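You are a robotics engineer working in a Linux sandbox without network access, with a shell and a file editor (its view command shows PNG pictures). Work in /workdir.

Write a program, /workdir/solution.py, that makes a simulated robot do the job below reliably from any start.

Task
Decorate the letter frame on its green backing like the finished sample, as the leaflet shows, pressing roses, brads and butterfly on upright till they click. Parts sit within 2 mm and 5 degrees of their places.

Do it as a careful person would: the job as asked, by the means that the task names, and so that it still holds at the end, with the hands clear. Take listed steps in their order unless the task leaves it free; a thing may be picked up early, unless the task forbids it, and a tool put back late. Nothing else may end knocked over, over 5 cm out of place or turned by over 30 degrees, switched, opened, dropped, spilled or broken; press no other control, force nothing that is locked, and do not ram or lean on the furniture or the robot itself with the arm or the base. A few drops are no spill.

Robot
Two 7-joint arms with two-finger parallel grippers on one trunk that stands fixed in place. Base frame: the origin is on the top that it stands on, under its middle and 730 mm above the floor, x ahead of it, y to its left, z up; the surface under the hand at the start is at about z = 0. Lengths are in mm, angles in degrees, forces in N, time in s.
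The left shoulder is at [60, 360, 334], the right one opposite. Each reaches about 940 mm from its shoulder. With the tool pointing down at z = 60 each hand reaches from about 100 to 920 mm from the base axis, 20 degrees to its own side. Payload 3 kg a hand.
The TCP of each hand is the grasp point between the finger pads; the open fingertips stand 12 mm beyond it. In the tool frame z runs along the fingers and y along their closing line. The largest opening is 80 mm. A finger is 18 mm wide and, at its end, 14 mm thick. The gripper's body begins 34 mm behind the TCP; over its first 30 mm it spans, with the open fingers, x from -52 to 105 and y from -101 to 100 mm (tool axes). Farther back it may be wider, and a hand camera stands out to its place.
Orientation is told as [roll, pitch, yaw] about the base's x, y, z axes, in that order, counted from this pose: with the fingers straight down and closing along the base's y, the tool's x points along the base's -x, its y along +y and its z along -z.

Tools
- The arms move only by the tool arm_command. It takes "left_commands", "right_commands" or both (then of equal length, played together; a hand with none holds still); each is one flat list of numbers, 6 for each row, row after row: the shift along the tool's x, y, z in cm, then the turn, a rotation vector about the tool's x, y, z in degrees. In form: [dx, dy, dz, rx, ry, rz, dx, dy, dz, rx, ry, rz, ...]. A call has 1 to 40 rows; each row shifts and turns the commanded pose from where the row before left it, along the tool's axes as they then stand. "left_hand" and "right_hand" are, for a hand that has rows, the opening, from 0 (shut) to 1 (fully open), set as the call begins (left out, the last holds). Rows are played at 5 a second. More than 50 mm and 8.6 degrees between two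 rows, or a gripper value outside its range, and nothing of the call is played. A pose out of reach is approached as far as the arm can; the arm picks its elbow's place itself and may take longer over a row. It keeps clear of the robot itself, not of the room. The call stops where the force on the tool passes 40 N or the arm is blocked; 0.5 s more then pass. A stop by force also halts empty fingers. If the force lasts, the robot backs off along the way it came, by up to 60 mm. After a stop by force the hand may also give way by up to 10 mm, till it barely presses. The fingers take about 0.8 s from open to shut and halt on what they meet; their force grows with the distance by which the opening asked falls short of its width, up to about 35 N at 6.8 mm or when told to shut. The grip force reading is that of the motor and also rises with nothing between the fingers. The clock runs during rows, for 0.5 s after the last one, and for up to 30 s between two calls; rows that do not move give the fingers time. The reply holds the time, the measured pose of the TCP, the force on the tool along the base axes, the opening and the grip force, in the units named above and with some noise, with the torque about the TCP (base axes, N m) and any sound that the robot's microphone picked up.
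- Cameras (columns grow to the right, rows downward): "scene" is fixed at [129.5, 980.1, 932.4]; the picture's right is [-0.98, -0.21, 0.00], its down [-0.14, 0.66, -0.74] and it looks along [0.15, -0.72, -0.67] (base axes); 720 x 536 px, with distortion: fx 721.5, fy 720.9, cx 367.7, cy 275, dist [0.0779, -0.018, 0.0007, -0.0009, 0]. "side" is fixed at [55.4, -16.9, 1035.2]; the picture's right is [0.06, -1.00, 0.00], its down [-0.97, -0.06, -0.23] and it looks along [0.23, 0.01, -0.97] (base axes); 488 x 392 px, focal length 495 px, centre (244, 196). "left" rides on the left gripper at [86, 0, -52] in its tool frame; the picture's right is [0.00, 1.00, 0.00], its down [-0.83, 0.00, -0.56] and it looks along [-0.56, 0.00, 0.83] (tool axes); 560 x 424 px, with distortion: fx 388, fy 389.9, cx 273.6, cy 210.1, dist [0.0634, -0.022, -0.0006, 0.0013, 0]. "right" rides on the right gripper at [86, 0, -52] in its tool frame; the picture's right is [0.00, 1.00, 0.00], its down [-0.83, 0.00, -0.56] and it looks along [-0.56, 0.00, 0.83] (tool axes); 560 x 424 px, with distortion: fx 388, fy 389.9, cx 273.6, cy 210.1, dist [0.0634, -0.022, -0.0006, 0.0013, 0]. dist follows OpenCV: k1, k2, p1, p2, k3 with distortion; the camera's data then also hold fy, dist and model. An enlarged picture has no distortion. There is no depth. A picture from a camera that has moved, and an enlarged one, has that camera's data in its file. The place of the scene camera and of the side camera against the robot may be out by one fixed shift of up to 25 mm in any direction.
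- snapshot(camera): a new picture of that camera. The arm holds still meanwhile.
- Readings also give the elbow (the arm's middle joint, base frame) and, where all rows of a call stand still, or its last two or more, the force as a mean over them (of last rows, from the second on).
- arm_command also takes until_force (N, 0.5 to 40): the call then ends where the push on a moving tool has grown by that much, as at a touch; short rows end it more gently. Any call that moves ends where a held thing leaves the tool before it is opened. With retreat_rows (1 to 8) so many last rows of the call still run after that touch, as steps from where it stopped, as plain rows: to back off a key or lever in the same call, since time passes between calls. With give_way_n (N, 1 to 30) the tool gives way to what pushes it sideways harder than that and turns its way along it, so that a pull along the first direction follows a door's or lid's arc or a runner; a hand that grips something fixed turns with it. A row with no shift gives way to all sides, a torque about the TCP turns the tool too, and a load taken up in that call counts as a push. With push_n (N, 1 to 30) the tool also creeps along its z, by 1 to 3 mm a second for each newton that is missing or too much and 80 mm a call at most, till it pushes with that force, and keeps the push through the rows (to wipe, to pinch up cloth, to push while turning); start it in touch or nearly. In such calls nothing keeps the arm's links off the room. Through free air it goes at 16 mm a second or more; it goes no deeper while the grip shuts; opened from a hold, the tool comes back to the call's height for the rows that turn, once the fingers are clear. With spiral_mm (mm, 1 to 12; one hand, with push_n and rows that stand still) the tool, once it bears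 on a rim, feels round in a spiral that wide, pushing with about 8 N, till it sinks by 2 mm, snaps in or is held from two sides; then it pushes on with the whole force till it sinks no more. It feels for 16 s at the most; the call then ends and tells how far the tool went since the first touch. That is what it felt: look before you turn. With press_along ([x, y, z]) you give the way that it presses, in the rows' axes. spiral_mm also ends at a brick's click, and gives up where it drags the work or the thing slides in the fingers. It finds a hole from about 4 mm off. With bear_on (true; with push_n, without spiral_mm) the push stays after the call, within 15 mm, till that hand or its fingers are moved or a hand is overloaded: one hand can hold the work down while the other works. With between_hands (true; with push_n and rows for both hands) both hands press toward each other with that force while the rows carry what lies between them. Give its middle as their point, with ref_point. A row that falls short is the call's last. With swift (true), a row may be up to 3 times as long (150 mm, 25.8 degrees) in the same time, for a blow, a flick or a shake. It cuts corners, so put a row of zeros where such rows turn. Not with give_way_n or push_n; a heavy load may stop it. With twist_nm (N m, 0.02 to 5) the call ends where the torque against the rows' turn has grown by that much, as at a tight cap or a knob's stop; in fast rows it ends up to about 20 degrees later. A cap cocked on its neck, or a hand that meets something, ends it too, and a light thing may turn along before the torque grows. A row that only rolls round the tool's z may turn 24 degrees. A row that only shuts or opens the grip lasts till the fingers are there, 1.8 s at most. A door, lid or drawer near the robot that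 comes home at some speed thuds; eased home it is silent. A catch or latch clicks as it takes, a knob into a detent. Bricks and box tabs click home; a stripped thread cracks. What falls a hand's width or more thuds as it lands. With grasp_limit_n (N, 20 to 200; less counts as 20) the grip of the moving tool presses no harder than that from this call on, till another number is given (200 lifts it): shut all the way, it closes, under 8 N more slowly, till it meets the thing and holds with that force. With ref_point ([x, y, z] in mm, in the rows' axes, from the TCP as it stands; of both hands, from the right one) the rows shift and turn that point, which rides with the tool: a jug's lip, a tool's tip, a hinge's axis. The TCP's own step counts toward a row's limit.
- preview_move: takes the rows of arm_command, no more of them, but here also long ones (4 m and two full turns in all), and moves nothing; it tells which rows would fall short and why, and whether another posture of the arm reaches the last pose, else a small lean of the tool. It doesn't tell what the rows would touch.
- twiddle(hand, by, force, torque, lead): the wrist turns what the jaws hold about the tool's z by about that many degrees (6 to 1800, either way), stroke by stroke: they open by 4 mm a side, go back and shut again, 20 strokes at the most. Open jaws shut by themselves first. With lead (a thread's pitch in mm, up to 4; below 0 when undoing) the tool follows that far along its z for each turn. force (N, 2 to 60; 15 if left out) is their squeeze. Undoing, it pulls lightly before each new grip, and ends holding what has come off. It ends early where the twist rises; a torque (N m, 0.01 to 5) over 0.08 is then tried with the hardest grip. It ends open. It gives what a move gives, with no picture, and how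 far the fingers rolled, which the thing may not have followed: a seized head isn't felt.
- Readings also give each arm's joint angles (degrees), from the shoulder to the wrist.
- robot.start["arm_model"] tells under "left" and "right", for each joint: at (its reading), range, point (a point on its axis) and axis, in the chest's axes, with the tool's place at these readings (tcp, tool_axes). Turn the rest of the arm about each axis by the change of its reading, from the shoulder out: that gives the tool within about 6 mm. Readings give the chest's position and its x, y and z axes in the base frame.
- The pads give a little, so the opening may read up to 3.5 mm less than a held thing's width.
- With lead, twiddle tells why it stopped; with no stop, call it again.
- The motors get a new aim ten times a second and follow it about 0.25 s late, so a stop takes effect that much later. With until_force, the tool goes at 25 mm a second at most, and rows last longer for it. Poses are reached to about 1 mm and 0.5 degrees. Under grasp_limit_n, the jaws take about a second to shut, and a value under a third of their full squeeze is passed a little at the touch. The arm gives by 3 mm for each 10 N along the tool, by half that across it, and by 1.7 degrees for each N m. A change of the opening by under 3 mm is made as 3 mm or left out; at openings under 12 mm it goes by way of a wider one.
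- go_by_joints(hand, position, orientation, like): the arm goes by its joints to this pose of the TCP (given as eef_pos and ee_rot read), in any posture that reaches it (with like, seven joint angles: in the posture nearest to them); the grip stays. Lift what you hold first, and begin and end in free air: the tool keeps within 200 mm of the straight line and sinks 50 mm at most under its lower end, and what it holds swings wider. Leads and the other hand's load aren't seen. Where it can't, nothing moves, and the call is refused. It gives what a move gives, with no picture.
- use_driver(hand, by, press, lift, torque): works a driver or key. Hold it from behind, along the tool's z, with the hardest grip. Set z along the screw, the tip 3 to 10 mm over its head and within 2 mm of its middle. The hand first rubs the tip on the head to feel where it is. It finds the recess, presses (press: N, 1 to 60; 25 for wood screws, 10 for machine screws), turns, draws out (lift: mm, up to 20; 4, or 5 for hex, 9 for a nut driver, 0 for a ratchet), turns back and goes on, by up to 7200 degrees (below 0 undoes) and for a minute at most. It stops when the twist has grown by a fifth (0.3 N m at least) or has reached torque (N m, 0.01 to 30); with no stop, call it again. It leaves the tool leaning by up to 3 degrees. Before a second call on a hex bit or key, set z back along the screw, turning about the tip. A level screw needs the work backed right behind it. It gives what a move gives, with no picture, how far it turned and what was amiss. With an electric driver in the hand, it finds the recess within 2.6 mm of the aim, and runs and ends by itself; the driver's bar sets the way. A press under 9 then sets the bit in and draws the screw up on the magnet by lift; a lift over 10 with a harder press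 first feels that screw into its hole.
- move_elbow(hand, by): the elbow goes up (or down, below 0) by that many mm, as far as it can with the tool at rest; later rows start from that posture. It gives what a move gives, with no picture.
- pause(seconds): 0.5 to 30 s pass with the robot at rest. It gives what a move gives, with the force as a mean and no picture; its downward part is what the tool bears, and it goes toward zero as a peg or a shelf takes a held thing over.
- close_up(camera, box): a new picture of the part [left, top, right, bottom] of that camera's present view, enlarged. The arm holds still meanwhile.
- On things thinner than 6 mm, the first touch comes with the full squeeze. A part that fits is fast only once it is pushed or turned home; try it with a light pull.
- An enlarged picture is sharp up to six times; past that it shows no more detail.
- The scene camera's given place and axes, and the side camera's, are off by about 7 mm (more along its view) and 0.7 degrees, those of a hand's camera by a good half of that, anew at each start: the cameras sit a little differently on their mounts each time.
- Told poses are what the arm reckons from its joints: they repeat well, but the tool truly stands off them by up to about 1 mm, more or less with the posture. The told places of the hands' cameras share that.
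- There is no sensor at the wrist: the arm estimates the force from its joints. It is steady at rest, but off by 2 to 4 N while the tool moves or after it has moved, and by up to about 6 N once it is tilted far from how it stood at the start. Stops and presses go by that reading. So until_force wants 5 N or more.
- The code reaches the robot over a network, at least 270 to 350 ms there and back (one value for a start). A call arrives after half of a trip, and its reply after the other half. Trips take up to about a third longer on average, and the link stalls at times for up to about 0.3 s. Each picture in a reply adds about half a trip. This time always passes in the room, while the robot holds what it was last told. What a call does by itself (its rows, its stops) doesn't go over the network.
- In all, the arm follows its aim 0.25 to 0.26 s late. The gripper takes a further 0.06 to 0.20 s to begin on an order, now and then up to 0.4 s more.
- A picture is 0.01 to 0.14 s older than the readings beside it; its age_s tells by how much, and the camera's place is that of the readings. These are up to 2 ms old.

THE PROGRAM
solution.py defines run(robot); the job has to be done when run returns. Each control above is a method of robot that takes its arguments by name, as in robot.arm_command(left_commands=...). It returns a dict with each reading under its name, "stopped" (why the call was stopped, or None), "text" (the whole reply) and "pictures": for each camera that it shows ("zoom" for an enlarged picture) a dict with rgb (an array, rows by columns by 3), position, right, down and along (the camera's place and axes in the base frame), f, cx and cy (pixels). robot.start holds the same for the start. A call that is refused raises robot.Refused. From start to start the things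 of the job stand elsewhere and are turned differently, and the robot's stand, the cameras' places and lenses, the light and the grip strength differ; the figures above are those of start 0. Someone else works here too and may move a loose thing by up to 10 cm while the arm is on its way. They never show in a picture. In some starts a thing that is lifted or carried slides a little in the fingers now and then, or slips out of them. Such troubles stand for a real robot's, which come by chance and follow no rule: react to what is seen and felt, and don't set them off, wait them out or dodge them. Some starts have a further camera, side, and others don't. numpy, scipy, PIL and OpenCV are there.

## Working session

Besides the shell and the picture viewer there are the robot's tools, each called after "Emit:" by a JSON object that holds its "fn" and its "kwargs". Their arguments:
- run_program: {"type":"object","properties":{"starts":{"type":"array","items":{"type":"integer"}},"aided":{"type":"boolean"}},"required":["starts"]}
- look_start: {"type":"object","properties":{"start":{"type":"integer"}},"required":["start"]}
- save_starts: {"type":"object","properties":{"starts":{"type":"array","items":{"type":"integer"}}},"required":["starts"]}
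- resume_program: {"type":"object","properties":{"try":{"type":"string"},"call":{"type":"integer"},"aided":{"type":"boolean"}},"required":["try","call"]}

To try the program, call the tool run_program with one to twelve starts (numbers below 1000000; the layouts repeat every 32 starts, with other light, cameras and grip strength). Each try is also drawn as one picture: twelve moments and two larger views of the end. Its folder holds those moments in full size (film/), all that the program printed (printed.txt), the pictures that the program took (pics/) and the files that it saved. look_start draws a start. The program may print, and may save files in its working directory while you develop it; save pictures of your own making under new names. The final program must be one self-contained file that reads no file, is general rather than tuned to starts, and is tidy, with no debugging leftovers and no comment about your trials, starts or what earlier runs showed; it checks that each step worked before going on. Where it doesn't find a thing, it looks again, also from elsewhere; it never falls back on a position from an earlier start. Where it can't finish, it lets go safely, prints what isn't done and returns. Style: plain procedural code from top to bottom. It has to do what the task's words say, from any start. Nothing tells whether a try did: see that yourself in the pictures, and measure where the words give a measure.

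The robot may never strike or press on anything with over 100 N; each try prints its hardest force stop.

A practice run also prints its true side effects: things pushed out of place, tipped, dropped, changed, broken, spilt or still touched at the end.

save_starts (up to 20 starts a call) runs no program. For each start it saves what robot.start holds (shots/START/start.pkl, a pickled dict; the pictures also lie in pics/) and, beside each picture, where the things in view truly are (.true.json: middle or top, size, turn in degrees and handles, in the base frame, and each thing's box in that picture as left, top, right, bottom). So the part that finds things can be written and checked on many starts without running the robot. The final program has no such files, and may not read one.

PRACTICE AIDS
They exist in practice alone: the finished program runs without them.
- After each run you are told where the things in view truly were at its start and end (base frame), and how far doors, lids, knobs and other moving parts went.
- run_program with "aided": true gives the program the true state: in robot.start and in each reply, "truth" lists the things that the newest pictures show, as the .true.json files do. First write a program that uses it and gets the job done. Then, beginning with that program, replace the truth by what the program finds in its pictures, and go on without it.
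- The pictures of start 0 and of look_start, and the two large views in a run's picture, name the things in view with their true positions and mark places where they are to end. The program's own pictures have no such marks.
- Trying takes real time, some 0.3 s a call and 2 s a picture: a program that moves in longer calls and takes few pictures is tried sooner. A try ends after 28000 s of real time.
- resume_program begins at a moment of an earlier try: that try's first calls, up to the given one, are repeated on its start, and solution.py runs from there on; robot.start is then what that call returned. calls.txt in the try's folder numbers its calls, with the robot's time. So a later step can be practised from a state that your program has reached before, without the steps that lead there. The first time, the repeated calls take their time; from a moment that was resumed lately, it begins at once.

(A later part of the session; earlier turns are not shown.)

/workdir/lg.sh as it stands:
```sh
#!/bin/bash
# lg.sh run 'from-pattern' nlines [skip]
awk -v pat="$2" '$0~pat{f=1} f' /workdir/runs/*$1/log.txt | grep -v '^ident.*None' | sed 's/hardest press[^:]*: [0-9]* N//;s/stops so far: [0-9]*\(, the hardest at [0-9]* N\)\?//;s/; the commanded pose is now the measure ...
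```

```bash
cd /workdir && cat src/50_spotting* src/42_shapes*; cat mock.py | head -220
```

```text
# ---------------------------------------------------------------- telling which part lies how

def direction_maps(view):
    """For eight directions of an edge's normal, how good such an edge is at each pixel."""
    if view.directions is None:
        gx, gy = view.slopes
        xx, xy, yy = ((a * b).sum(2) for a, b in ((gx, gx), (gx, gy), (gy, gy)))
        worth = edge_worth(view, np.sqrt(xx + yy)) * (view.hidden == 0)
        cos, sin = (xx - yy) / (xx + yy + 1e-9), 2 * xy / (xx + yy + 1e-9)
        view.directions = [np.float32(worth * (0.5 + 0.5 * (cos * np.cos(a) + sin * np.sin(a))) ** 4) for a in np.arange(8) * np.pi / 4]
    return view.directions


def resting(shape, R, point):
    """The origin of a part that is turned like this and rests with its middle over a point of a level surface."""
    p = point - R @ shape.middle
    p[2] = point[2] - (shape.cloud @ R[2]).min()
    return p


def scan(view, shape, turns, point, reach, keep=3):
    """The likeliest poses of a part that rests within reach of a point, turned in one of these ways."""
    scale = view.f / ((point - view.position) @ view.axes[2])
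    cell = max(scale * (0.3 + shape.radius / 24), 1.0)
    span, pad = int(reach * scale / cell) + 1, int((reach + 1.5 * shape.radius + 20) * scale / cell) + 3
    corner = project(view, point) - pad * cell
    width = np.ones((int(cell * 0.8) * 2 + 1,) * 2, np.uint8)
    shrink = np.array([[cell, 0, corner[0]], [0, cell, corner[1]]])
    maps = [cv2.warpAffine(cv2.dilate(m, width), shrink, (2 * pad, 2 * pad), flags=cv2.WARP_INVERSE_MAP) for m in direction_maps(view)]
    maps = np.array([cv2.GaussianBlur(m, (0, 0), 0.6) - 0.7 * cv2.blur(m, (9, 9)) for m in maps])
    windows = np.lib.stride_tricks.sliding_window_view(maps, (2 * span + 1,) * 2, (1, 2))
    ranked = []
    for R in turns:
        p = resting(shape, R, point)
        pixels, normals, _ = expected_edges(view, shape, p, R, 70)
        x, y = np.clip(np.rint((pixels - corner) / cell).astype(int) - span, 0, windows.shape[1] - 1).T
        votes = windows[np.rint(heading(normals.T) / 22.5).astype(int) % 8, y, x].mean(0)
        shift = (np.array(np.unravel_index(votes.argmax(), votes.shape))[::-1] - span) * cell
        middle = p + R @ shape.middle
        ranked.append((votes.max(), p + on_level(view, project(view, middle) + shift, middle[2]) - middle, R))
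    return [(p, R) for _, p, R in sorted(ranked, key=lambda r: -r[0])[:keep]]


def ways_to_lie(kind, tipped):
    """The turns in which a kind of part may rest: on its underside, or tipped over."""
    spec = KINDS[kind]
    if not tipped:
        return turn(2, np.arange(0, spec.period, np.clip(260 / spec.shape.radius, 3, 12)))
    spins = turn(2, np.arange(0, 360, 20) if "rose" in kind else [0])
    return [turn(2, yaw) @ turn(0, tilt) @ spin for tilt in spec.tipped
            for yaw in range(0, 360, 15 if tilt < 180 or len(spins) == 1 else 360) for spin in spins]


def outline_of(view, shape, p, R):
    """A mask of where a part shows in a picture."""
    return paint(np.zeros_like(view.hidden), shape, project(view, shape.cloud @ R.T + p))


def without(view, parts, margin=2.0):
    """The same picture with these parts, and so many mm round them, counted as hidden."""
    hidden = view.hidden.copy()
    for part in parts:
        depth = (part.p - view.position) @ view.axes[2]
        if depth > 40:
            width = 2 * int(margin * view.f / depth + 0.5) + 1
            hidden |= cv2.dilate(outline_of(view, SHAPES[part.kind], part.p, part.R), np.ones((width, width), np.uint8))
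    return SimpleNamespace(**{**vars(view), "hidden": hidden, "directions": None})


def tint_under(view, mask):
    """How much redder and how much bluer than green a picture is under a mask."""
    tone = np.log(np.add(cv2.mean(view.rgb, cv2.erode(mask, None) & ~view.hidden)[:3], 4))
    return tone[::2] - tone[1] - view.cast


def appraise(view, kind, p, R):
    """A guess at a part, with the share of its edges that show, how far its colour is off, and its merit."""
    shape = SHAPES[kind]
    pixels, normals, depths = expected_edges(view, shape, p, R)
    scale = view.f / depths
    worth = nearby_edges(view, pixels, normals, scale, max(0.35, 1.2 / scale.mean()))[1]
    apart = norm(pixels[:, None] - pixels, axis=2) / scale.mean()
    length = 2.5 * (1 + shape.radius / 40) / np.exp(-0.5 * (apart / (1 + shape.radius / 40)) ** 2).sum(1)
    seen = length * (in_picture(view, pixels) & ~behind_fingers(view, pixels))
    off = norm(tint_under(view, outline_of(view, shape, p, R)) - KINDS[kind].tint)
    share = seen @ worth / max(seen.sum(), min(0.6 * length.sum(), 250))
    merit = seen.sum() * (share - 0.3 - 6 * max(off - 0.08, 0) ** 2)
    return SimpleNamespace(kind=kind, p=p, R=R, share=share, off=off, merit=merit)


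def guess_near(view, kind, p, R):
    """The appraised pose in which a kind of part suits the picture best, starting from a rough one."""
    first = 1 + SHAPES[kind].radius / 30
    p, R, _ = refine([view], SHAPES[kind], p, R, [0, 0, 1, 0.06, 0.06, 0], (first, first, 1, 1, 0.6, 0.6, 0.4, 0.3, 0.3))
    return appraise(view, kind, p, R)


def merit_of(part):
    return part.merit


def spot_frame(view):
    """The frame, found by its grey-blue colour even where only some of it shows; None if it is not there."""
    places, [(tones, seen)] = mosaic([view], on_level(view, view.centre, 14)[:2], (900, 900), 14, 3)
    tones = cv2.blur(tones, (3, 3))
    likeness = seen * np.clip(2 - norm(tones[..., ::2] - tones[..., 1:2] - view.cast - KINDS["frame"].tint, axis=2) / 0.08, -1, 1)
    cells = np.stack(np.meshgrid(*[np.arange(-150, 151, 3)] * 2, indexing="ij"), -1)
    matches = []
    for yaw in range(0, 180, 3):
        q = cells @ turn(2, yaw)[:2, :2]
        border = within(q, 164, 204) & ~within(q, 76, 112)
        match = cv2.filter2D(np.float32(likeness), -1, np.float32(1.3 * border - 0.3 * within(q, 194, 234)), borderType=0)
        matches.append((match.max(), yaw, places[np.unravel_index(match.argmax(), match.shape)] - 8 * UP))
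    _, yaw, p = max(matches, key=lambda match: match[0])
    fits = [refine([view], SHAPES["frame"], p, turn(2, yaw + flip), [0, 0, 0.5, 0.5, 0.5, 0], (6, 5, 4, 3, 2, 1.5, 1, 1, 0.6, 0.4))
            for flip in (0, 180)]
    best = max((appraise(view, "frame", p, R) for p, R, _ in fits), key=merit_of)
    return best if best.share > 0.55 and best.off < 0.2 and best.merit > 80 else None


def identify(view, kinds, point, reach):
    """The part of one of these kinds that lies within reach of a point; None if nothing suits."""
    def tried(kinds, tipped):
        return [guess_near(view, kind, p, R) for kind in kinds if KINDS[kind].tipped or not tipped
                for p, R in scan(view, SHAPES[kind], ways_to_lie(kind, tipped), point, reach + 0.7 * SHAPES[kind].radius)]

    best = max(tried(kinds, False), key=merit_of)
    sure = best.share > 0.7 and best.off < 0.15
    best = max([best] + tried([best.kind] if sure else kinds, True), key=merit_of)
    return best if best.share > 0.42 and best.merit > 13 else None


def measure(views, part):
    """Settles a part's pose from two pictures, trying the turns that one picture leaves in doubt."""
    shape = SHAPES[part.kind]
    middle = part.p + part.R @ shape.middle
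    turns = [part.R]
    if "brad" in part.kind:
        turns += [part.R @ turn(2, 180)]
    elif not KINDS[part.kind].waist:
        turns += [twist(12 * np.array(axis)) @ part.R for axis in ((1, 0, 0), (-1, 0, 0), (0, 1, 0), (0, -1, 0))]
    fits = []
    for R in turns:
        p, R, _ = refine(views, shape, middle - R @ shape.middle, R, [0, 0, 0.1, 0.02, 0.02, 0], (2.5, 2, 1.5, 1, 1, 0.6, 0.6, 0.4, 0.3, 0.3))
        fits.append([appraise(view, part.kind, p, R) for view in views])
    best = max(fits, key=lambda fit: sum(map(merit_of, fit)))
    part.p, part.R = best[0].p, best[0].R
    return np.mean([guess.share for guess in best])
def spline(points, count):
    """Points on a smooth curve through the given ones."""
    run = np.r_[0, np.cumsum(norm(np.diff(np.array(points)[:, :2], axis=0), axis=1))]
    return CubicSpline(run, points, bc_type="natural")(np.linspace(0, run[-1], count))


def stroke(path):
    """The outline of a pen stroke with round ends, along rows of u, v and half its width."""
    path = spline(path, 36)
    index = np.r_[0:36, [35] * 5, 35:-1:-1, [0] * 5]
    angle = np.radians(heading(np.gradient(path[:, :2], axis=0).T)[index] + np.r_[[-90] * 36, -60:90:30, [90] * 36, 120:270:30])
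    return path[index, :2] + path[index, 2:] * np.c_[np.cos(angle), np.sin(angle)]


def at_heights(outline, *heights):
    return [np.c_[outline, np.full(len(outline), float(z))] for z in heights]


def mirrored(half, factor=(-1, 1)):
    return np.r_[half, np.array(half)[::-1] * factor]


def turned_solid(profile, u=0.0, v=0.0):
    """Points on a round body with these pairs of radius and height."""
    return np.concatenate([at_heights(circle(radius, u, v, 28), z)[0] for radius, z in profile])


def shape_of(lumps=(), sheets=(), top=(), under=()):
    """A part's form: convex lumps and flat sheets, with the lines that show from above and from below."""
    pieces = list(lumps) + list(sheets)
    ends = np.cumsum([len(piece) for piece in pieces])
    cloud = np.concatenate(pieces)
    return SimpleNamespace(
        cloud=cloud, pieces=[(slice(end - len(piece), end), i < len(lumps)) for i, (piece, end) in enumerate(zip(pieces, ends))],
        top=np.concatenate([np.zeros((0, 6)), *top]), under=np.concatenate([np.zeros((0, 6)), *under]),
        middle=np.array([0, 0, cloud[:, 2].max() / 2]), radius=norm(cloud[:, :2], axis=1).max())


def foot_lines(radius):
    return [ring(circle(radius), 0), ring(circle(2.55), 0, 0.8)]


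def rose_shape(petals, stem):
    rims = [spline(np.reshape(petal, (-1, 3)), 12) for petal in petals]
    root = turned_solid([(stem - 2, 7.5)])[::4]
    heart = turned_solid([(stem - 2, 7.5), (4, np.max(rims, (0, 1))[2])])
    lumps = [np.r_[rim, root] for rim in rims] + [heart, turned_solid([(stem, 0), (stem, 7.5)])]
    return shape_of(lumps, top=[with_tangents(rim)[1:-1] for rim in rims], under=foot_lines(stem))


def brad_shape(strokes):
    body = turned_solid([(8.9, 0), (8.9, 5), (8.9, 9.6), (8.2, 10.3), (6, 10.9)])
    lines = [ring(stroke(np.c_[path, [0.74] * len(path)]), 11.2, 0.7) for path in strokes]
    return shape_of([body], top=lines, under=foot_lines(8.9))


def swirl_shape(path, sockets):
    outline = stroke(path)
    return shape_of([turned_solid([(4.8, 0), (4.8, 6)], *socket) for socket in sockets],
                    at_heights(outline, 5.7, 8, 10), [ring(outline, 10)])


def make_shapes():
    """The forms of all kinds of parts; each has its origin on its underside, the backing on its top."""
    border = np.r_[rectangle(163.7, 203.7)[[0, 1, 2, 3, 0]], rectangle(76, 112, 0, 4)[[0, 1, 2, 3, 0]]]
    holes = [ring(circle(3.3, *peg), 8) for peg in FRAME_HOLES]
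    letter, eye = mirrored(LETTER_HALF), mirrored(LETTER_EYE)[1:]
    wings = [spline(np.reshape(wing, (-1, 2)), 32) * (side, 1) for wing in WINGS for side in (1, -1)]
    body = np.concatenate(at_heights(stroke([(0, -8.8, 3.4), (0, 8.8, 3.4)])[::3], 8, 12.7))
    leaves = [mirrored(LEAF, (1, -1, 1)) @ turn(2, 72 * i).T for i in range(5)]
    dome = [(7, 0), (7, 4)] + [(7 * np.cos(a), 8.2 + 7.2 * np.sin(a)) for a in np.linspace(0, 1.5, 8)]
    bow = np.radians(np.linspace(-3, 314, 12))
    return {
        "backing": shape_of([], at_heights(rectangle(179.7, 219.7), 0), [BACKING_LINES]),
        "frame": shape_of([], at_heights(border, 0, 8), [ring(border[:4], 8, 3), ring(border[5:9], 8, 2)] + holes),
        "curled swirl": swirl_shape(CURLED_PATH, [(-9, 8), (6, -20)]),
        "long swirl": swirl_shape(LONG_PATH, [(7.5, 15), (-2, -24)]),
        "letter": shape_of([turned_solid([(5, 0), (5, 6)], *foot) for foot in [(0, 36), (-19, -33), (19, -38)]],
                           at_heights(np.r_[letter, letter[:1], eye, eye[:1]], 6.2, 10, 13.5),
                           [ring(letter, 13.5, 2), ring(eye, 13.5, 2)]),
        "butterfly": shape_of([np.concatenate(at_heights(wing, 5, 11.2)) for wing in wings] + [body, turned_solid([(8.2, 0), (8.2, 6)])],
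                              top=[ring(0.94 * wing + 0.06 * wing.mean(0), 11.3) for wing in wings], under=foot_lines(8.2)),
        "collar": shape_of(leaves + [turned_solid([(8, 0), (8.9, 8)])], top=[ring(circle(8.9), 8), ring(circle(2.55), 8, 0.8)]),
        "pearl": shape_of([turned_solid(dome)], under=foot_lines(7)),
        "brass brad": brad_shape([[(-2.9, 4.5), (-2.9, -4.6)], circle(2.8, 0, -1.75, 12)[np.r_[7:12, 0:6]]]),
        "steel brad": brad_shape([[(-3.1, 0), (3.1, 0)], np.c_[3.1 * np.cos(bow), 3.6 * np.sin(bow)]]),
        "teal rose": rose_shape(TEAL_PETALS, 7.3),
        "pink rose": rose_shape(PINK_PETALS, 7.3),
        "cream rose": rose_shape(CREAM_PETALS, 7.3)}
# offline smoke test: kinematic fake robot with crude pictures.  python3 mock.py layout seed trouble
import sys,os,json,time,types
import t7
from t7 import *
class Refused(Exception): pass
def colour(t,g): return tuple(float(np.clip(v,0,255)) for v in (g*np.exp(t[0]),g,g*np.exp(t[1])))
GREY={'frame':130,'letter':70,'butterfly':60,'collar':140,'pearl':200,'brass brad':130,'steel brad':150,'teal rose':80,'pink rose':120,'cream rose':180}
class Fake:
    Refused=Refused
    def __init__(s,layout,seed,trouble):
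        np.random.seed(seed); s.rng=np.random.default_rng(seed); s.trouble=trouble
        s.w=mkjob(layout); s.things=s.w.loose; s.t=0
        s.things.append(SimpleNamespace(kind='pearl',p=np.array([300.,s.w.backing.p[1]+135,6]),R=np.eye(3)))
        s.J={h:np.array([5.,-5,0,125,0,55,5]) for h in HANDS}; s.o={h:80. for h in HANDS}; s.held=None; s.force=0
        s.pose={h:tuple(a[0,7] for a in link_frames(h,s.J[h])) for h in HANDS}
        s.start=s.reply(); s.start['pictures']={h:dict(f=388.,cx=273.6,cy=210.1) for h in HANDS}; s.start['pictures']['scene']=dict(position=np.array([130,980,930.]))
    def reply(s,stop=None,text=''):
        r=dict(t=round(s.t,1),stopped=stop,text=text+(stop or ''))
        for h in HANDS:
            p,R=s.pose[h]; r.update({h+'_eef_pos':p.round(2).tolist(),h+'_ee_rot':Rotation.from_matrix(R@DOWN).as_euler('xyz',degrees=True).round(2).tolist(),h+'_opening':round(s.o[h],1),h+'_finger_force':s.force if s.held else 0,h+'_joint angles':s.J[h].tolist(),h+'_wrist_force':[0,0,0]})
        return r
    def set(s,h,p,R,like=None):
        J=postures(h,p,R,3)
        if len(J): s.J[h]=J[np.argmin(norm(J-(s.J[h] if like is None else like),axis=1))]
        s.pose[h]=(p,R)
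        if s.held and s.held[0]==h: t=s.held[1]; t.p,t.R=p+R@t.hold[0],R@t.hold[1]
    def support(s,t):
        q=backing_axes(s.w,t.p); fr=[u for u in s.things if u.kind=='frame'][0]; z=float(level_at(s.w,t.p[None])[0])
        if t is not fr and t.kind!='letter' and norm(fr.p-s.w.backing.p)<5 and within(q,164,204) and not within(q,76,112,0,4): z=22
        for u in s.things:
            if u is not t and u.kind=='collar' and norm(u.p[:2]-t.p[:2])<5: z=u.p[2]+8
        return z
    def fall(s,t):
        tl=tilt_of(t.R); m=middle_of(t)
        if tl<45 or not KINDS[t.kind].waist: t.R=levelled(t.R)
        t.p=resting(SHAPES[t.kind],t.R,np.r_[m[:2],s.support(t)]); s.held=None
    def mishap(s,h):
        if s.held and s.held[0]==h and s.pose[h][0][2]>70:
            t=s.held[1]; x=s.rng.uniform()
            if x<.03*s.trouble: print('  MOCK drop',t.kind); s.fall(t); s.o[h]=s.want; return 'stopped in row 1: the held thing left the tool'
            if x<.08*s.trouble: print('  MOCK slide',t.kind); t.hold=(t.hold[0]+[0,0,s.rng.uniform(1,5)],turn(1,s.rng.uniform(-9,9))@t.hold[1]); s.set(h,*s.pose[h])
    def go_by_joints(s,hand,position,orientation,like):
        if s.rng.uniform()<.02*s.trouble: raise Refused('no way')
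        s.t+=2.3; s.set(hand,np.array(position),Rotation.from_euler('xyz',orientation,degrees=True).as_matrix()@DOWN,np.array(like))
        if not s.held and s.rng.uniform()<.03*s.trouble:
            t=min(s.things,key=lambda t:norm(t.p-position)); p=t.p+np.r_[s.rng.uniform(-60,60,2),0]
            if not on_work(s.w,t.p) and not within(backing_axes(s.w,p),260,300) and 200<p[0]<470 and t.kind!='frame' and all(norm(u.p-p)>SHAPES[u.kind].radius+SHAPES[t.kind].radius for u in s.things if u is not t): print('  MOCK moved',t.kind); t.p=p; s.fall(t)
        return s.reply(s.mishap(hand))
    def arm_command(s,**a):
        h='left' if 'left_commands' in a else 'right'; rows=np.reshape(a[h+'_commands'],(-1,6)); assert len(rows)<=40; s.t+=.2*len(rows)+.9; text=''
        assert (norm(rows[:,:3],axis=1)<=5).all() and (norm(rows[:,3:],axis=1)<=8.6).all()
        if h+'_hand' in a:
            o=a[h+'_hand']*80; p,R=s.pose[h]
            if s.held and o>s.o[h]+2: s.fall(s.held[1])
            elif o<s.o[h]:
                for t in sorted(s.things,key=lambda t:(t.kind=='frame',norm(middle_of(t)-p))):
                    sh=SHAPES[t.kind]; q=(np.r_[sh.cloud,sh.top[:,:3]]@t.R.T+t.p-p)@R; q=q[(abs(q[:,0])<9)&(q[:,2]<12)&(abs(q[:,1])<s.o[h]/2+1)]
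                    if len(q) and np.ptp(q[:,1])>o:
                        t.p=t.p-R[:,1]*(q[:,1].min()+q[:,1].max())/2; t.hold=held_as(t,p,R); s.held=(h,t); s.want=o; s.force=4 if o else 20
                        o=o+1.2 if o else {'teal rose':22.4,'pink rose':30.8,'cream rose':35.2}.get(t.kind,np.ptp(q[:,1])-1.2); break
            s.o[h]=o
        if 'push_n' in a and s.rng.uniform()>.25*s.trouble: text='heard: snap\n'
        for r in rows:
            p,R=s.pose[h]; s.set(h,p+R@r[:3]*10,R@twist(r[3:]))
            if s.held and 'until_force' in a:
                t=s.held[1]; d=s.support(t)-(SHAPES[t.kind].cloud@t.R[2]).min()-t.p[2]
                if d>.5: s.set(h,s.pose[h][0]+d*UP,s.pose[h][1]); return s.reply('stopped by touch')
        return s.reply(s.mishap(h),text)
    def close_up(s,camera,box):
        s.t+=.5; p,R=s.pose[camera]; A=CAMERA_AXES@R.T; k=560/(box[2]-box[0]); assert box[0]>=0 and box[1]>=0 and box[2]<=560 and box[3]<=424
        v=SimpleNamespace(position=p+R@CAMERA_PLACE,axes=A,f=388*k,centre=(np.array([273.6,210.1])-box[:2])*k)
        q=backing_axes(s.w,on_level(v,PIXELS,6)); im=np.zeros((420,560,3),np.float32); im[:]=(190,175,150); im[within(q,720,320,0,-20)]=(150,60,85)
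        q=backing_axes(s.w,on_level(v,PIXELS,14)); im[within(q,179.7,219.7)]=(130,150,60); im[within(q,84,120,0,4)]=colour(ORANGE_TINT,125); im=np.uint8(im)
        for t in sorted(s.things,key=lambda t:(t.kind!='frame',t.p[2]//5,-norm(t.p-v.position))):
            sh=SHAPES[t.kind]; pts=sh.cloud@t.R.T+t.p
            if ((pts-v.position)@A[2]).min()<3: continue
            g=GREY.get(t.kind,80); paint(im,sh,project(v,pts),colour(KINDS[t.kind].tint,g)); f=unit(v.position-t.p)@t.R[:,2]
            L=carried(sh.top if f>.3 else sh.under if f<-.15 else sh.top[:0],t.p,t.R)
            for a,b in zip(project(v,L[:,:3]-.6*L[:,3:]),project(v,L[:,:3]+.6*L[:,3:])): cv2.line(im,np.int32(a*16).tolist(),np.int32(b*16).tolist(),colour(KINDS[t.kind].tint,g*.6),1,cv2.LINE_AA,4)
        im=np.uint8(np.clip(cv2.GaussianBlur(im,(0,0),.7)+s.rng.normal(0,2,im.shape),0,255))
        return dict(pictures=dict(zoom=dict(rgb=im,f=v.f,cx=v.centre[0],cy=v.centre[1],right=A[0],down=A[1],along=A[2])))
if __name__=='__main__':
    cv2.setNumThreads(1)
    layout,seed,trouble=int(sys.argv[1]),int(sys.argv[2]),float(sys.argv[3]); r=Fake(layout,seed,trouble)
    src=open('/workdir/solution.py').read(); d=f'/tmp/mock{layout}'; os.system(f'rm -rf {d}'); os.makedirs(d); os.chdir(d)
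    m={}; exec(compile(src,'/workdir/solution.py','exec'),m)
    m['calibrate']=lambda views,p,R:(np.zeros(6),(r.w.backing.p.copy(),r.w.backing.R),.9)
    if 'DEV' in m: m['DEV'].most=60; m['DEV'].longest=9000; print=m['print']
    m['run'](r)
```

```bash
cd /workdir && W=260 ./lg.sh 017_start74 'SEAT letter' 110
```

```text
SEAT letter [0,0,0] t 313.8 real 549 cpu 52 call 192 OK [1.61,-0.92,-0.08] yaw 0.1 tilt 1.1 [2,1,0.1] s0.78 
plan butterfly left [262.3,343.8,26.3] yaw 77 lean 55 w 26.5 cost 20.8 STAGE
 [193] t317.8 go_ r [427.9,-360.2,611.5] [-0.1,-0.3,0] F[-1,2,1.1] o51.1/0.0 [1,-28,-1,105,-0,103,0] 
 [194] t320.5 go_ l [290.3,405.3,128.8] [6.4,54.9,77] F[-1,-0.5,-0.9] o79.9/0.0 [24,3,-56,158,33,74,15] 
 [195] t322.3 arm l [289.2,406.9,129] [6.2,55,77] F[0.3,-1.6,-0.5] o79.9/0.2 
ident 84 1 [259,340,6] butterfly [259,339.6,5.7] yaw 71.8 tilt 1.6 m116 s0.81 o0.01
plan butterfly left [262,343.3,26.1] yaw 74 lean 54 w 26.5 cost 15.7 STAGE
 [197] t324.8 arm l [268.8,362.3,66.2] [2.8,54.5,73.9] F[-0.8,-0.7,-1.1] o35.5/0.0 {'left_hand': 0.44} 
measure [84, 85] butterfly [259,339.4,5] yaw 71.7 tilt 2.1 s0.81 moved [0.07,-0.07,-0.59] [0.7,0.2,-0.2]
plan butterfly left [262.1,343,25.5] yaw 74 lean 54 w 26.5 cost 16.6 STAGE
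 [199] t329.1 arm l [262.6,343.4,25.7] [3.6,53.9,74.5] F[-0.6,-0.4,1.2] o35.5/0.1 {'until_force': 8, 'left_hand': 0.44} 
 [200] t332.0 arm l [262.7,343.4,25.8] [3.6,53.9,74.5] F[-0.6,-0.5,1.1] o23.3/23.3 {'grasp_limit_n': 25, 'left_hand': 0.0} 
hold 86 butterfly shift [-0.25,-1,-0.26] turn [2.2,3.7,-1.5] s0.80 at [-13.9,0.1,16.3] axis [0.77,0.005,-0.637]
 [202] t335.0 arm l [283.2,397.2,133.2] [3.6,53.9,74.6] F[0.4,-1.2,-0.1] o23.3/23.9 
 [203] t336.0 arm l [283.3,397.2,133.1] [3.6,53.9,74.5] F[0.5,-1.2,-0.4] o23.3/23.5 
hold 87 butterfly shift [0.19,0.02,-0.07] turn [-0.1,0,-0.2] s0.87 at [-13.7,0.1,16.2] axis [0.77,0.001,-0.638]
 [205] t339.4 go_ l [359.4,295.8,133.7] [-0.4,50.4,-0.2] F[1.3,-2,-0.3] o23.3/23.8 [14,12,-6,138,8,80,3] 
 [206] t340.5 arm l [359.3,295.8,133.7] [-0.4,50.4,-0.1] F[1.6,-2.1,-0.4] o23.3/23.7 
 [207] t342.1 arm l [294.9,296.3,72.7] [-0.4,50.4,-0.1] F[1.8,-1.3,1.8] o23.3/23.6 
 [208] t345.4 arm l [295,296.3,27.5] [-0.4,50.4,-0.1] F[1,-0.1,1.6] o23.3/23.6 {'until_force': 8.0} 
 [209] t347.2 arm l [294.9,296.2,27.5] [0.3,50.2,0.5] F[1,-0.6,1.1] o29.2/0.0 {'left_hand': 0.37} 
 [210] t349.0 arm l [315.9,296.5,72.5] [0.3,50.2,0.5] F[1.3,-1,0.7] o29.2/0.1 
 [211] t350.7 arm l [359.7,296,133.5] [0.3,50.2,0.5] F[1.4,-1.6,0.8] o29.2/0.0 
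plan butterfly left [293.4,295.4,27.6] yaw 3 lean 45 w 26.5 cost 24.7 STAGE
 [212] t352.3 go_ l [353.3,299.1,137.4] [-0.6,45.2,2.7] F[1.4,-0.7,-0.5] o29.2/0.1 [26,7,-19,144,10,75,3] 
 [213] t353.4 arm l [353.5,299.1,137.4] [-0.5,45.2,2.6] F[1.3,-0.8,-0.4] o29.2/0.1 
ident 88 1 [291,296,6] butterfly [291.1,296.6,5.8] yaw 3.1 tilt 3.2 m119 s0.83 o0.02
plan butterfly left [294.1,296.4,26.9] yaw 1 lean 47 w 26.5 cost 20.2 STAGE
 [215] t356.0 arm l [311.3,299.3,68.1] [-3,47.5,1.3] F[1.7,-1.4,0.4] o35.1/0.1 {'left_hand': 0.44} 
measure [88, 89] butterfly [291.5,296.5,5.5] yaw 3.1 tilt 0.9 s0.80 moved [0.38,-0.05,-0.36] [1.4,-2.5,-0.1]
settle butterfly [291.5,296.6,5.8] yaw 3.1 tilt 0.0
plan butterfly left [293.6,295.7,26.9] yaw 3 lean 45 w 26.5 cost 20.4 STAGE
 [217] t360.3 arm l [293.6,296,26.8] [0.1,45.2,3] F[2,-1.8,0.7] o35.1/0.0 {'until_force': 8, 'left_hand': 0.44} 
 [218] t362.9 arm l [293.6,296.1,26.8] [0.1,45.2,3] F[1.9,-1.7,0.8] o23.3/23.0 {'grasp_limit_n': 25, 'left_hand': 0.0} 
hold 90 butterfly shift [-0.6,-0.95,-0.33] turn [-0.4,-3.6,0.2] s0.79 at [-14.2,0.1,15.6] axis [0.752,-0.001,-0.659]
 [220] t365.9 arm l [342.5,299.1,134.4] [0.1,45.2,3] F[1.2,-0.2,-1.1] o23.3/23.1 
 [221] t367.0 arm l [342.5,299,134.3] [0.1,45.2,3] F[1.2,-0.1,-1.3] o23.3/23.1 
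hold 91 butterfly shift [-0.07,-0.05,0.38] turn [-0.9,2,-0.7] s0.83 at [-14.1,0.2,16.1] axis [0.729,-0.021,-0.685]
 [223] t369.3 go_ l [399.9,296.2,136.7] [0.2,46.6,0.1] F[0.4,-1.7,0.4] o23.3/22.9 [14,14,-6,133,7,79,3] 
 [224] t370.4 arm l [399.9,296.3,136.7] [0.2,46.5,0.1] F[0.4,-1.8,0.2] o23.3/22.6 
 [225] t372.0 arm l [337.8,296.4,73.4] [0.2,46.5,0.1] F[1.1,-1.9,0] o23.3/23.0 
 [226] t375.2 arm l [338,295.7,28.5] [0.2,46.5,0.1] F[2.2,-0.7,2.5] o23.3/22.7 {'until_force': 8.0} 
 [227] t376.9 arm l [338,295.7,28.5] [0.2,46.5,0.1] F[2.2,-0.7,2.7] o29.2/0.0 {'left_hand': 0.37} 
 [228] t378.9 arm l [357.6,295.9,74.4] [0.2,46.5,0.1] F[1.5,-0.6,1.1] o29.2/0.1 
 [229] t380.5 arm l [398,295.1,134.8] [0.2,46.5,0.1] F[3.1,-0.6,-0.3] o29.2/0.0 
plan butterfly left [338,294.4,28.1] yaw 1 lean 45 w 26.5 cost 30.2 STAGE
 [230] t382.5 go_ l [398,291.6,137.8] [1.6,44.8,0.6] F[2.1,-1.7,-1.2] o29.2/0.1 [-8,13,17,135,2,77,8] 
 [231] t383.6 arm l [398,291.4,137.8] [1.5,44.9,0.6] F[2.4,-1.7,-1] o29.2/0.1 
ident 92 1 [336,296,6] butterfly [335.2,296.4,5.7] yaw 0.2 tilt 2.3 m120 s0.84 o0.02
plan butterfly left [338.1,295,27.7] yaw 1 lean 46 w 26.5 cost 26.2 STAGE
 [233] t386.2 arm l [355.6,294.6,69.3] [1.3,46.2,1] F[1.9,-1.3,1.6] o35.1/0.0 {'left_hand': 0.44} 
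measure [92, 93] butterfly [335.6,296.4,5.5] yaw 0.1 tilt 1.0 s0.82 moved [0.04,-0.01,-1.1] [0.5,-0.8,-0.1]
settle butterfly [335.6,296.2,5.8] yaw 0.1 tilt 0.0
plan butterfly left [337.8,295,26.9] yaw 0 lean 45 w 26.5 cost 26.2 STAGE
 [235] t390.6 arm l [337.6,294.9,26.7] [0.8,45.3,0.6] F[2.3,-1,0.3] o35.1/0.0 {'until_force': 8, 'left_hand': 0.44} 
 [236] t393.4 arm l [337.6,295,26.8] [0.6,44.8,0.4] F[2.8,-0.9,0.4] o23.3/23.3 {'grasp_limit_n': 25, 'left_hand': 0.0} 
hold 94 butterfly shift [-0.53,-0.92,-0.11] turn [-0.4,-5.4,0.2] s0.79 at [-14.2,0.1,15.7] axis [0.767,-0,-0.642]
 [238] t396.4 arm l [386.5,294.1,135] [0.6,44.8,0.4] F[2.5,-1.3,0.1] o23.3/23.6 
 [239] t397.4 arm l [386.3,294.1,134.8] [0.6,44.8,0.4] F[2.6,-1.3,0.1] o23.3/23.2 
hold 95 butterfly shift [-0.18,-0.17,0.29] turn [-0,1,0.7] s0.80 at [-14.3,-0.1,16] axis [0.755,0.01,-0.655]
 [241] t399.8 go_ l [423.5,262.3,134.8] [0.4,49,-29.7] F[2.3,-0.7,1] o23.3/23.3 [7,20,13,126,-12,84,-3] 
 [242] t400.8 arm l [423.6,262.4,135] [0.4,48.9,-29.6] F[2.5,-0.7,1] o23.3/23.0 
 [243] t402.4 arm l [367.9,295.3,73.4] [-0.3,49,-30.2] F[3.5,-1.1,2.3] o23.3/23.8 
 [244] t405.7 arm l [368.7,295.1,28.3] [-0.3,49,-30.2] F[3.6,-1.1,2.7] o23.3/23.6 {'until_force': 8.0} 
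 [245] t407.3 arm l [368.7,295.1,28.3] [-0.3,49,-30.2] F[3.6,-1,3] o29.2/0.0 {'left_hand': 0.37} 
 [246] t409.3 arm l [386.8,285.3,73.5] [-0.3,49,-30.2] F[2.2,-2.9,0.7] o29.2/0.1 
 [247] t411.0 arm l [423.5,263.5,134.6] [-0.3,49,-30.2] F[1.1,-1.4,1.9] o29.2/0.0 
plan butterfly left [367.7,294.5,28] yaw -32 lean 45 w 26.5 cost 36.2 STAGE
 [248] t412.5 go_ l [420.3,265.2,138] [-1.3,45,-31.9] F[2.7,-0.5,1.2] o29.2/0.1 [-2,17,21,129,-13,80,-3] 
 [249] t413.5 arm l [420.4,265,137.9] [-1.4,45.1,-31.9] F[2.6,-0.5,1.2] o29.2/0.0 
ident 96 1 [366,296,6] butterfly [365.4,297.1,5.8] yaw -30.0 tilt 1.3 m120 s0.84 o0.04
plan butterfly left [367.2,295.2,27] yaw -31 lean 46 w 26.5 cost 32.2 STAGE
 [251] t416.0 arm l [382.3,287,68.3] [-1.5,45.8,-31] F[1.5,-3.1,2.2] o35.1/0.0 {'left_hand': 0.44} 
measure [96, 97] butterfly [365.3,296.9,4.7] yaw -30.0 tilt 0.8 s0.83 moved [-0.15,-0.16,-1.09] [-0,-0.5,0]
settle butterfly [365.4,296.9,5.4] yaw -30.0 tilt 0.0
plan butterfly left [366.7,294.9,26.6] yaw -30 lean 45 w 26.5 cost 32.2 STAGE
 [253] t420.2 arm l [366.6,294.9,26.7] [0,44.9,-29.9] F[3.5,-0.9,2] o35.1/0.1 {'until_force': 8, 'left_hand': 0.44} 
 [254] t423.0 arm l [366.7,294.9,26.8] [0,44.9,-29.9] F[3.4,-1.2,2] o23.3/24.0 {'grasp_limit_n': 25, 'left_hand': 0.0} 
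hold 98 butterfly shift [-0.52,-1.07,-0.23] turn [-0.2,-1.4,0.7] s0.78 at [-14.1,-0,16.2] axis [0.722,0.007,-0.691]
 [256] t426.0 arm l [409.3,269.9,134.1] [0,44.9,-29.9] F[2.2,-2.2,0.3] o23.3/23.9 
 [257] t427.1 arm l [409.3,270.1,133.9] [0,44.9,-29.9] F[2.2,-2.1,0.5] o23.3/24.0 
hold 99 butterfly shift [-0.2,-0.02,0.21] turn [-0.9,0.3,-0.5] s0.80 at [-14.3,0.1,16.4] axis [0.718,-0.01,-0.696]
 [259] t429.3 go_ l [420.2,249.5,137.6] [-0.2,45.6,-30] F[2.8,-0.9,1.4] o23.3/23.8 [9,17,11,128,-9,81,-3] 
 [260] t430.3 arm l [420.1,249.7,137.6] [-0.2,45.6,-30] F[2.7,-0.8,1.3] o23.3/24.3 
 [261] t432.0 arm l [367.1,280.5,73.6] [-0.2,45.7,-30] F[1.2,-1.3,2.3] o23.3/24.0 
 [262] t435.2 arm l [367.4,280,28.4] [-0.2,45.8,-30] F[1,0.6,1.3] o23.3/23.8 {'until_force': 8.0} 
 [263] t436.9 arm l [367.4,280,28.5] [-0.2,45.8,-30] F[1,0.4,1.5] o29.2/0.0 {'left_hand': 0.37} 
 [264] t438.7 arm l [384,270.7,74.3] [-0.2,45.7,-30] F[1.8,-1.6,0.2] o29.2/0.0 
 [265] t440.4 arm l [418.9,250.7,134.8] [-0.2,45.7,-30] F[2.5,-1.1,1.9] o29.2/0.1 
plan butterfly right [365.2,279.9,24.8] yaw 149 lean 0 w 26.5 cost 37.0 direct
 [266] t442.9 go_ l [427.2,360.5,611.7] [0,-0.4,0.1] F[2,0.3,-1.3] o29.2/0.0 [-0,-28,0,105,0,103,-0] 
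 [267] t445.1 go_ r [563.5,-41.3,427.9] [-4.9,5,73.7] F[-1.1,-0.9,1.8] o51.1/0.1 [20,7,16,96,-9,78,-37] 
 [268] t447.1 go_ r [351.7,286.9,154.9] [-0.3,0.3,149.1] F[0.3,0,1.4] o51.1/0.1 [51,41,19,87,-16,54,-75] 
 [269] t448.1 arm r [352,286.8,154.7] [-0.4,0.2,149] F[1.3,-0.1,0.8] o51.1/0.1 
ident 100 1 [366,281,6] butterfly [365.4,281.3,6.2] yaw -29.5 tilt 0.7 m117 s0.80 o0.04
plan butterfly right [364.9,280.5,25] yaw 150 lean 1 w 26.5 cost 32.0 direct
 [271] t450.6 arm r [365.2,280.6,70.1] [0.4,0.8,150.3] F[-0.9,0.5,1.5] o35.5/0.1 {'right_hand': 0.44} 
measure [100, 101] butterfly [365.4,281.6,5.8] yaw -29.5 tilt 0.9 s0.77 moved [-0.21,0.44,-0.88] [1.6,0.2,0]
settle butterfly [365.4,281.4,6] yaw -29.4 tilt 0.6
plan butterfly right [364.9,280.5,24.3] yaw 151 lean 0 w 26.5 cost 32.0 direct
 [273] t454.6 arm r [365.1,280.7,24.4] [0.3,0,150.7] F[1.5,-0.6,0.1] o35.5/0.1 {'until_force': 8, 'right_hand': 0.44} 
 [274] t457.4 arm r [365.2,280.6,24.4] [0.3,0,150.7] F[1.4,-0.6,0.1] o25.9/23.0 {'grasp_limit_n': 25, 'right_hand': 0.0} 
hold 102 butterfly shift [-0.17,0.18,-0.08] turn [-0.1,-0.2,-0.8] s0.75 at [-0.2,-0.9,18.2] axis [0.003,0.001,-1]
 [276] t460.4 arm r [352.1,288.2,144.6] [0.3,0,150.7] F[-0.3,0.9,3.1] o25.9/22.7 
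 [277] t462.9 go_ r [429.7,10.7,170.4] [-0.1,-0.1,89.4] F[0.5,2,1.7] o25.9/22.8 [21,11,24,132,-7,38,-39] 
 [278] t463.9 arm r [429.7,10.7,170.3] [0,-0.2,89.5] F[0.5,1.9,1.7] o25.9/22.5 
base [103] frame [350.01,-6.12,16.86] -89.89 moved [-0.1,-2.28,3.22] s0.71
 [280] t466.2 arm r [430,-6.3,88.1] [-0.1,-0.2,89.5] F[-0.6,1.6,1.9] o25.9/22.6 
base [103, 104] frame [350.42,-5.76,15.84] -89.79 moved [0.41,0.36,-1.02] s0.71
hold 105 butterfly shift [-0.06,0.09,-0.04] turn [0.2,0,-0.2] s0.76 at [-0.3,-0.9,18.2] axis [0.003,0.005,-1]
```

```bash
cd /workdir && grep -n -A7 '^goal' runs/017_start74/log.txt | grep -v 'ident\|measure' | sed 's/hardest press[^:]*: [0-9]* N//;s/stops so far: [0-9]*\(, the hardest at [0-9]* N\)\?//;s/; the commanded pose is now the measured one//;s/\.0\([],]\)/\1/g;s/(the readings are from after the stop)//;s/  */ /g' | grep -v "^--" | awk '/goal/{n=0} {n++; if(n<=4) print}' | cut -c1-260 | tail -56; grep SEAT runs/017_start74/log.txt
```

```text
196:goal [355.2,-3.9,35.3]
197- [186] t300.0 arm r [355.9,-4,39] [-0.1,0.3,-0.1] F[-0.4,1.1,0.9] o44.8/23.1 {'until_force': 8.0} stopped in row 13 (right hand): the force on the tool changed by as much as was asked; the commanded pose now lies on the row's line, as far along as the tool
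199- [188] t309.4 arm r [359,-4.4,34.2] [0.4,1.1,0.2] F[-2.2,5.6,1.2] o50.3/0.2 {'right_hand': 0.64} 
200- [189] t311.6 arm r [359.5,-4.3,83.9] [0.3,1.5,0.2] F[-1.4,2.1,3] o51.1/0.1 
313:goal [430.7,-5.9,42.5]
314- [283] t470.7 arm r [430.9,-5.8,43.3] [0,-0.2,89.5] F[1.7,0.9,2.9] o25.9/22.8 {'until_force': 8.0} 
315- [284] t474.5 arm r [432,-5.1,40.4] [-0.1,-0.5,89.6] F[-7.7,-5,30.2] o25.9/23.0 {'push_n': 28.0} heard: snap 
316- [285] t476.7 arm r [432.1,-5.2,40.5] [-0.2,-0.5,89.7] F[0.1,1,2.7] o31.8/0.0 {'right_hand': 0.4} 
375:goal [394.6,-64.3,36.9]
376- [333] t563.0 arm l [394.8,-64.9,37.6] [0.2,-0.1,-36] F[0.6,0.8,4.2] o44.8/4.0 {'until_force': 8.0} 
377- [334] t565.1 arm l [394.8,-64.8,37.9] [0,0,-36] F[1.4,-0.1,-1.3] o54.4/0.0 {'left_hand': 0.68} 
378- [335] t567.1 arm l [394.7,-64.7,87.5] [0,0,-36] F[1.4,-1.9,0] o54.4/0.0 
402:goal [327.7,53.3,36.6]
403- [355] t597.6 arm r [327.7,53.5,37.7] [-0.5,-0.2,73] F[0.7,1.9,1.7] o47.4/15.7 {'until_force': 8.0} stopped in row 15 (right hand): the force on the tool changed by as much as was asked; the commanded pose now lies on the row's line, as far along as the to
404- [356] t599.2 arm r [327.8,53.5,37.9] [0,-0.2,72.9] F[-1.6,1,1.6] o54.4/0.1 {'right_hand': 0.68} 
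405- [357] t601.3 arm r [328.4,52.2,87.4] [0.5,-0.4,73] F[0.8,0.7,1.2] o54.4/0.1 
428:goal [327.1,54.2,37.6]
429- [377] t628.2 arm r [326.6,54.8,36.1] [0.2,-1.1,73.8] F[0.1,2.3,1.1] o44.4/3.5 {'until_force': 8.0} 
430- [378] t629.9 arm r [326.5,54.8,36.2] [0.2,-1.1,73.8] F[0,2.5,1] o54.4/0.0 {'right_hand': 0.68} 
431- [379] t631.9 arm r [326.2,55.1,86.1] [0.2,-1.1,73.7] F[-1.1,-0.7,0.2] o54.4/0.1 
454:goal [428.9,-74.9,36.3]
455- [398] t661.2 arm r [428.9,-74.5,36.5] [0.5,-0.2,12.6] F[-0.1,-0.9,3.2] o12.6/21.8 {'until_force': 8.0} stopped in row 13 (right hand): the force on the tool changed by as much as was asked; the commanded pose now lies on the row's line, as far along as th
456- [399] t665.0 arm r [430.1,-73.9,34.4] [0.2,-0.3,12.7] F[-6.5,-3.8,25.9] o12.9/21.5 {'push_n': 28.0} heard: snap 
457- [400] t667.6 arm r [429.9,-74.2,35.4] [0.2,-0.2,12.7] F[1,-0.1,1.2] o18.5/0.1 {'right_hand': 0.23} heard: pop 
483:goal [439,-51.8,36.3]
484- [422] t705.5 arm l [439,-52,37.5] [-0.3,0.6,-136.7] F[1.5,-1.8,2] o12.6/21.7 {'until_force': 8.0} stopped in row 13 (left hand): the force on the tool changed by as much as was asked; the commanded pose now lies on the row's line, as far along as the tool
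485- [423] t709.3 arm l [439.4,-52.4,34] [-0.1,0.4,-136.6] F[-4.9,7.2,28.1] o12.9/22.9 {'push_n': 28.0} heard: snap 
486- [424] t711.6 arm l [439.6,-52.6,34.2] [0,0.4,-136.6] F[0.4,0.8,2.5] o18.9/0.0 {'left_hand': 0.23} 
512:goal [275.7,15.1,36.2]
513- [446] t748.6 arm r [275.9,15.9,36.9] [-0.4,0.4,135] F[0.2,1.8,2.6] o17.4/21.2 {'until_force': 8.0} stopped in row 13 (right hand): the force on the tool changed by as much as was asked; the commanded pose now lies on the row's line, as far along as the to
514- [447] t752.4 arm r [275.9,16.1,34.5] [-0.2,0.2,135] F[-4.2,-2,26.6] o17.4/21.0 {'push_n': 28.0} 
515- [448] t754.8 arm r [275.9,15.9,34.6] [-0.1,0.2,135] F[-1.1,1,2.6] o23.3/0.7 {'right_hand': 0.29} 
552:goal [276.3,-7.2,35.7]
553- [481] t809.9 arm r [276.5,-6.8,37.3] [-0.1,-0.3,74.8] F[-0.2,-1.2,3.7] o17.0/21.4 {'until_force': 8.0} 
554- [482] t813.8 arm r [276.6,-6,34.3] [-0.1,-0.3,74.8] F[-5.2,-5.6,29] o17.0/21.6 {'push_n': 28.0} 
555- [483] t816.1 arm r [276.6,-6.1,34.6] [-0.1,-0.3,74.7] F[1.7,0.1,2.2] o22.9/0.1 {'right_hand': 0.29} 
588:goal [275.7,-31.8,35.3]
589- [513] t867.6 arm r [275.9,-31.3,37.5] [-0.2,-0.1,88.9] F[-1.2,0.7,2.2] o17.0/21.4 {'until_force': 8.0} stopped in row 13 (right hand): the force on the tool changed by as much as was asked; the commanded pose now lies on the row's line, as far along as th
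591- [515] t870.8 arm r [275.8,-31.3,34.7] [-0.2,-0.1,88.9] F[0.4,0.3,2.2] o23.3/0.0 {'right_hand': 0.29} 
592- [516] t873.1 arm r [275.7,-31.2,84] [-0.2,-0.1,88.9] F[-0.2,-0.6,-0.6] o23.3/0.0 
624:goal [371.8,58.3,38.9]
625- [546] t923.2 arm l [372.5,58.1,39.5] [-0.7,0.2,-165] F[0.3,0,6.1] o22.6/25.2 {'until_force': 8.0} 
626- [547] t927.0 arm l [372.4,57.7,37] [-0.4,0.4,-165.1] F[-4.6,5.8,27.7] o22.6/25.3 {'push_n': 28.0} heard: snap 
627- [548] t929.1 arm l [372.4,57.8,37.1] [-0.4,0.5,-165.1] F[3.3,-0.3,-0.7] o28.9/0.1 {'left_hand': 0.35} 
652:goal [345.6,-67.2,38.1]
653- [569] t961.3 arm l [346.3,-67.5,39.3] [-0.1,0.5,-150.2] F[2.8,-1.5,3.9] o22.9/24.6 {'until_force': 8.0} 
654- [570] t965.1 arm l [346.2,-67.9,36.5] [0.1,0.6,-150.3] F[-2.7,6.2,26.6] o22.9/24.2 {'push_n': 28.0} heard: snap 
655- [571] t967.6 arm l [346.2,-68.1,36.6] [0.3,0.6,-150.3] F[2.7,-0.3,0] o28.9/0.2 {'left_hand': 0.36} 
681:goal [272.7,50.2,38.7]
682- [593] t1003.9 arm l [272.8,49.8,39.8] [0,0.6,-134.8] F[3,0.6,1.5] o22.6/25.6 {'until_force': 8.0} stopped in row 13 (left hand): the force on the tool changed by as much as was asked; the commanded pose now lies on the row's line, as far along as the tool
683- [594] t1007.7 arm l [273.2,49.8,36.8] [0.2,0.7,-134.8] F[-3.6,4.2,27.4] o22.6/25.7 {'push_n': 28.0} heard: snap 
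684- [595] t1009.9 arm l [273.1,49.8,37] [0.2,0.7,-134.7] F[1.1,-0.2,-1.1] o28.9/0.0 {'left_hand': 0.35} 
709:goal [390.6,-64.9,46.2]
710- [617] t1046.0 arm l [390.9,-65.5,47.3] [0,0,-165.1] F[1.8,0.2,4.1] o30.7/25.8 {'until_force': 8.0} 
711- [618] t1049.9 arm l [391.6,-65.6,42.2] [0.2,0.2,-165.2] F[-3.5,4.9,28.3] o30.7/25.7 {'push_n': 28.0} heard: snap 
712- [619] t1052.5 arm l [391.5,-65.4,42.4] [0.2,0.3,-165.2] F[3,1.2,1] o36.6/0.6 {'left_hand': 0.45} 
SEAT frame [0.0,0.0,0.0] t 155.1 real 212 cpu 45 call 96 OK [-0.02,-0.93,-0.7] yaw 0.1 tilt 0.0 [0.9,1.5,0.1] s0.86 
SEAT curled swirl [-65.0,70.0,8.0] t 193.1 real 273 cpu 47 call 119 OK [-0.01,0.01,-0.06] yaw 0.2 tilt 0.5 [0.0,0.2,0.2] s0.87 
SEAT long swirl [65.0,-60.0,8.0] t 241.8 real 349 cpu 49 call 148 OK [-0.56,0.12,0.3] yaw -0.7 tilt 0.8 [0.5,0.6,0.7] s0.86 
SEAT letter [0.0,0.0,0.0] t 313.8 real 549 cpu 52 call 192 OK [1.61,-0.92,-0.08] yaw 0.1 tilt 1.1 [2.0,1.0,0.1] s0.78 
SEAT butterfly [0.0,81.0,8.0] t 480.7 real 867 cpu 60 call 289 OK [-0.36,1.47,-0.97] yaw -0.1 tilt 1.2 [1.6,1.4,0.1] s0.76 
SEAT collar [60.0,40.0,8.0] t 569.1 real 1019 cpu 67 call 338 OK [0.63,0.37,0.71] yaw -2.6 tilt 1.9 [0.8,1.6,2.6] s0.83 
SEAT collar [-60.0,-26.0,8.0] t 634.0 real 1170 cpu 70 call 382 OK [-0.9,-0.58,-1.67] yaw 0.9 tilt 0.8 [1.0,2.2,0.9] s0.85 
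SEAT pearl [70.0,78.0,8.0] t 671.9 real 1307 cpu 71 call 404 OK [-0.85,0.84,-0.75] yaw -0.2 tilt 4.9 [1.8,1.4,0.2] s0.85 
SEAT pearl [47.0,89.0,8.0] t 715.7 real 1465 cpu 74 call 428 OK [0.48,0.27,-0.31] yaw 0.1 tilt 1.0 [0.6,0.5,0.1] s0.88 
SEAT brass brad [-20.0,-75.0,8.0] t 774.6 real 1681 cpu 75 call 460 OK [-0.8,0.53,0.55] yaw -0.4 tilt 0.0 [0.9,0.6,0.4] s0.90 
SEAT steel brad [4.0,-75.0,8.0] t 836.0 real 1881 cpu 77 call 495 OK [0.13,-0.42,-0.13] yaw 1.2 tilt 2.2 [0.4,0.5,1.2] s0.74 
SEAT steel brad [28.0,-75.0,8.0] t 891.2 real 2011 cpu 78 call 527 OK [0.87,-0.13,1.24] yaw -0.3 tilt 2.3 [0.7,1.6,0.3] s0.73 
SEAT teal rose [-62.0,21.0,8.0] t 933.3 real 2114 cpu 79 call 552 OK [0.6,0.34,-0.43] yaw -0.6 tilt 0.1 [0.8,0.6,0.6] s0.80 
SEAT teal rose [63.0,-5.0,8.0] t 971.6 real 2209 cpu 80 call 575 OK [0.9,0.1,0.54] yaw -0.5 tilt 0.0 [0.9,0.7,0.5] s0.84 
SEAT teal rose [-55.0,-78.0,8.0] t 1014.1 real 2297 cpu 81 call 599 OK [0.09,-0.02,0.14] yaw -0.5 tilt 0.9 [0.1,0.3,0.5] s0.80 
SEAT pink rose [60.0,40.0,16.0] t 1056.5 real 2409 cpu 83 call 623 OK [5.08,-5.33,-6.11] yaw 14.0 tilt 25.0 [3.5,15.0,14.0] s0.15 seems to sit turned
SEAT cream rose [-60.0,-26.0,16.0] t 1503.5 real 3089 cpu 209 call 976 MISSING 
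```

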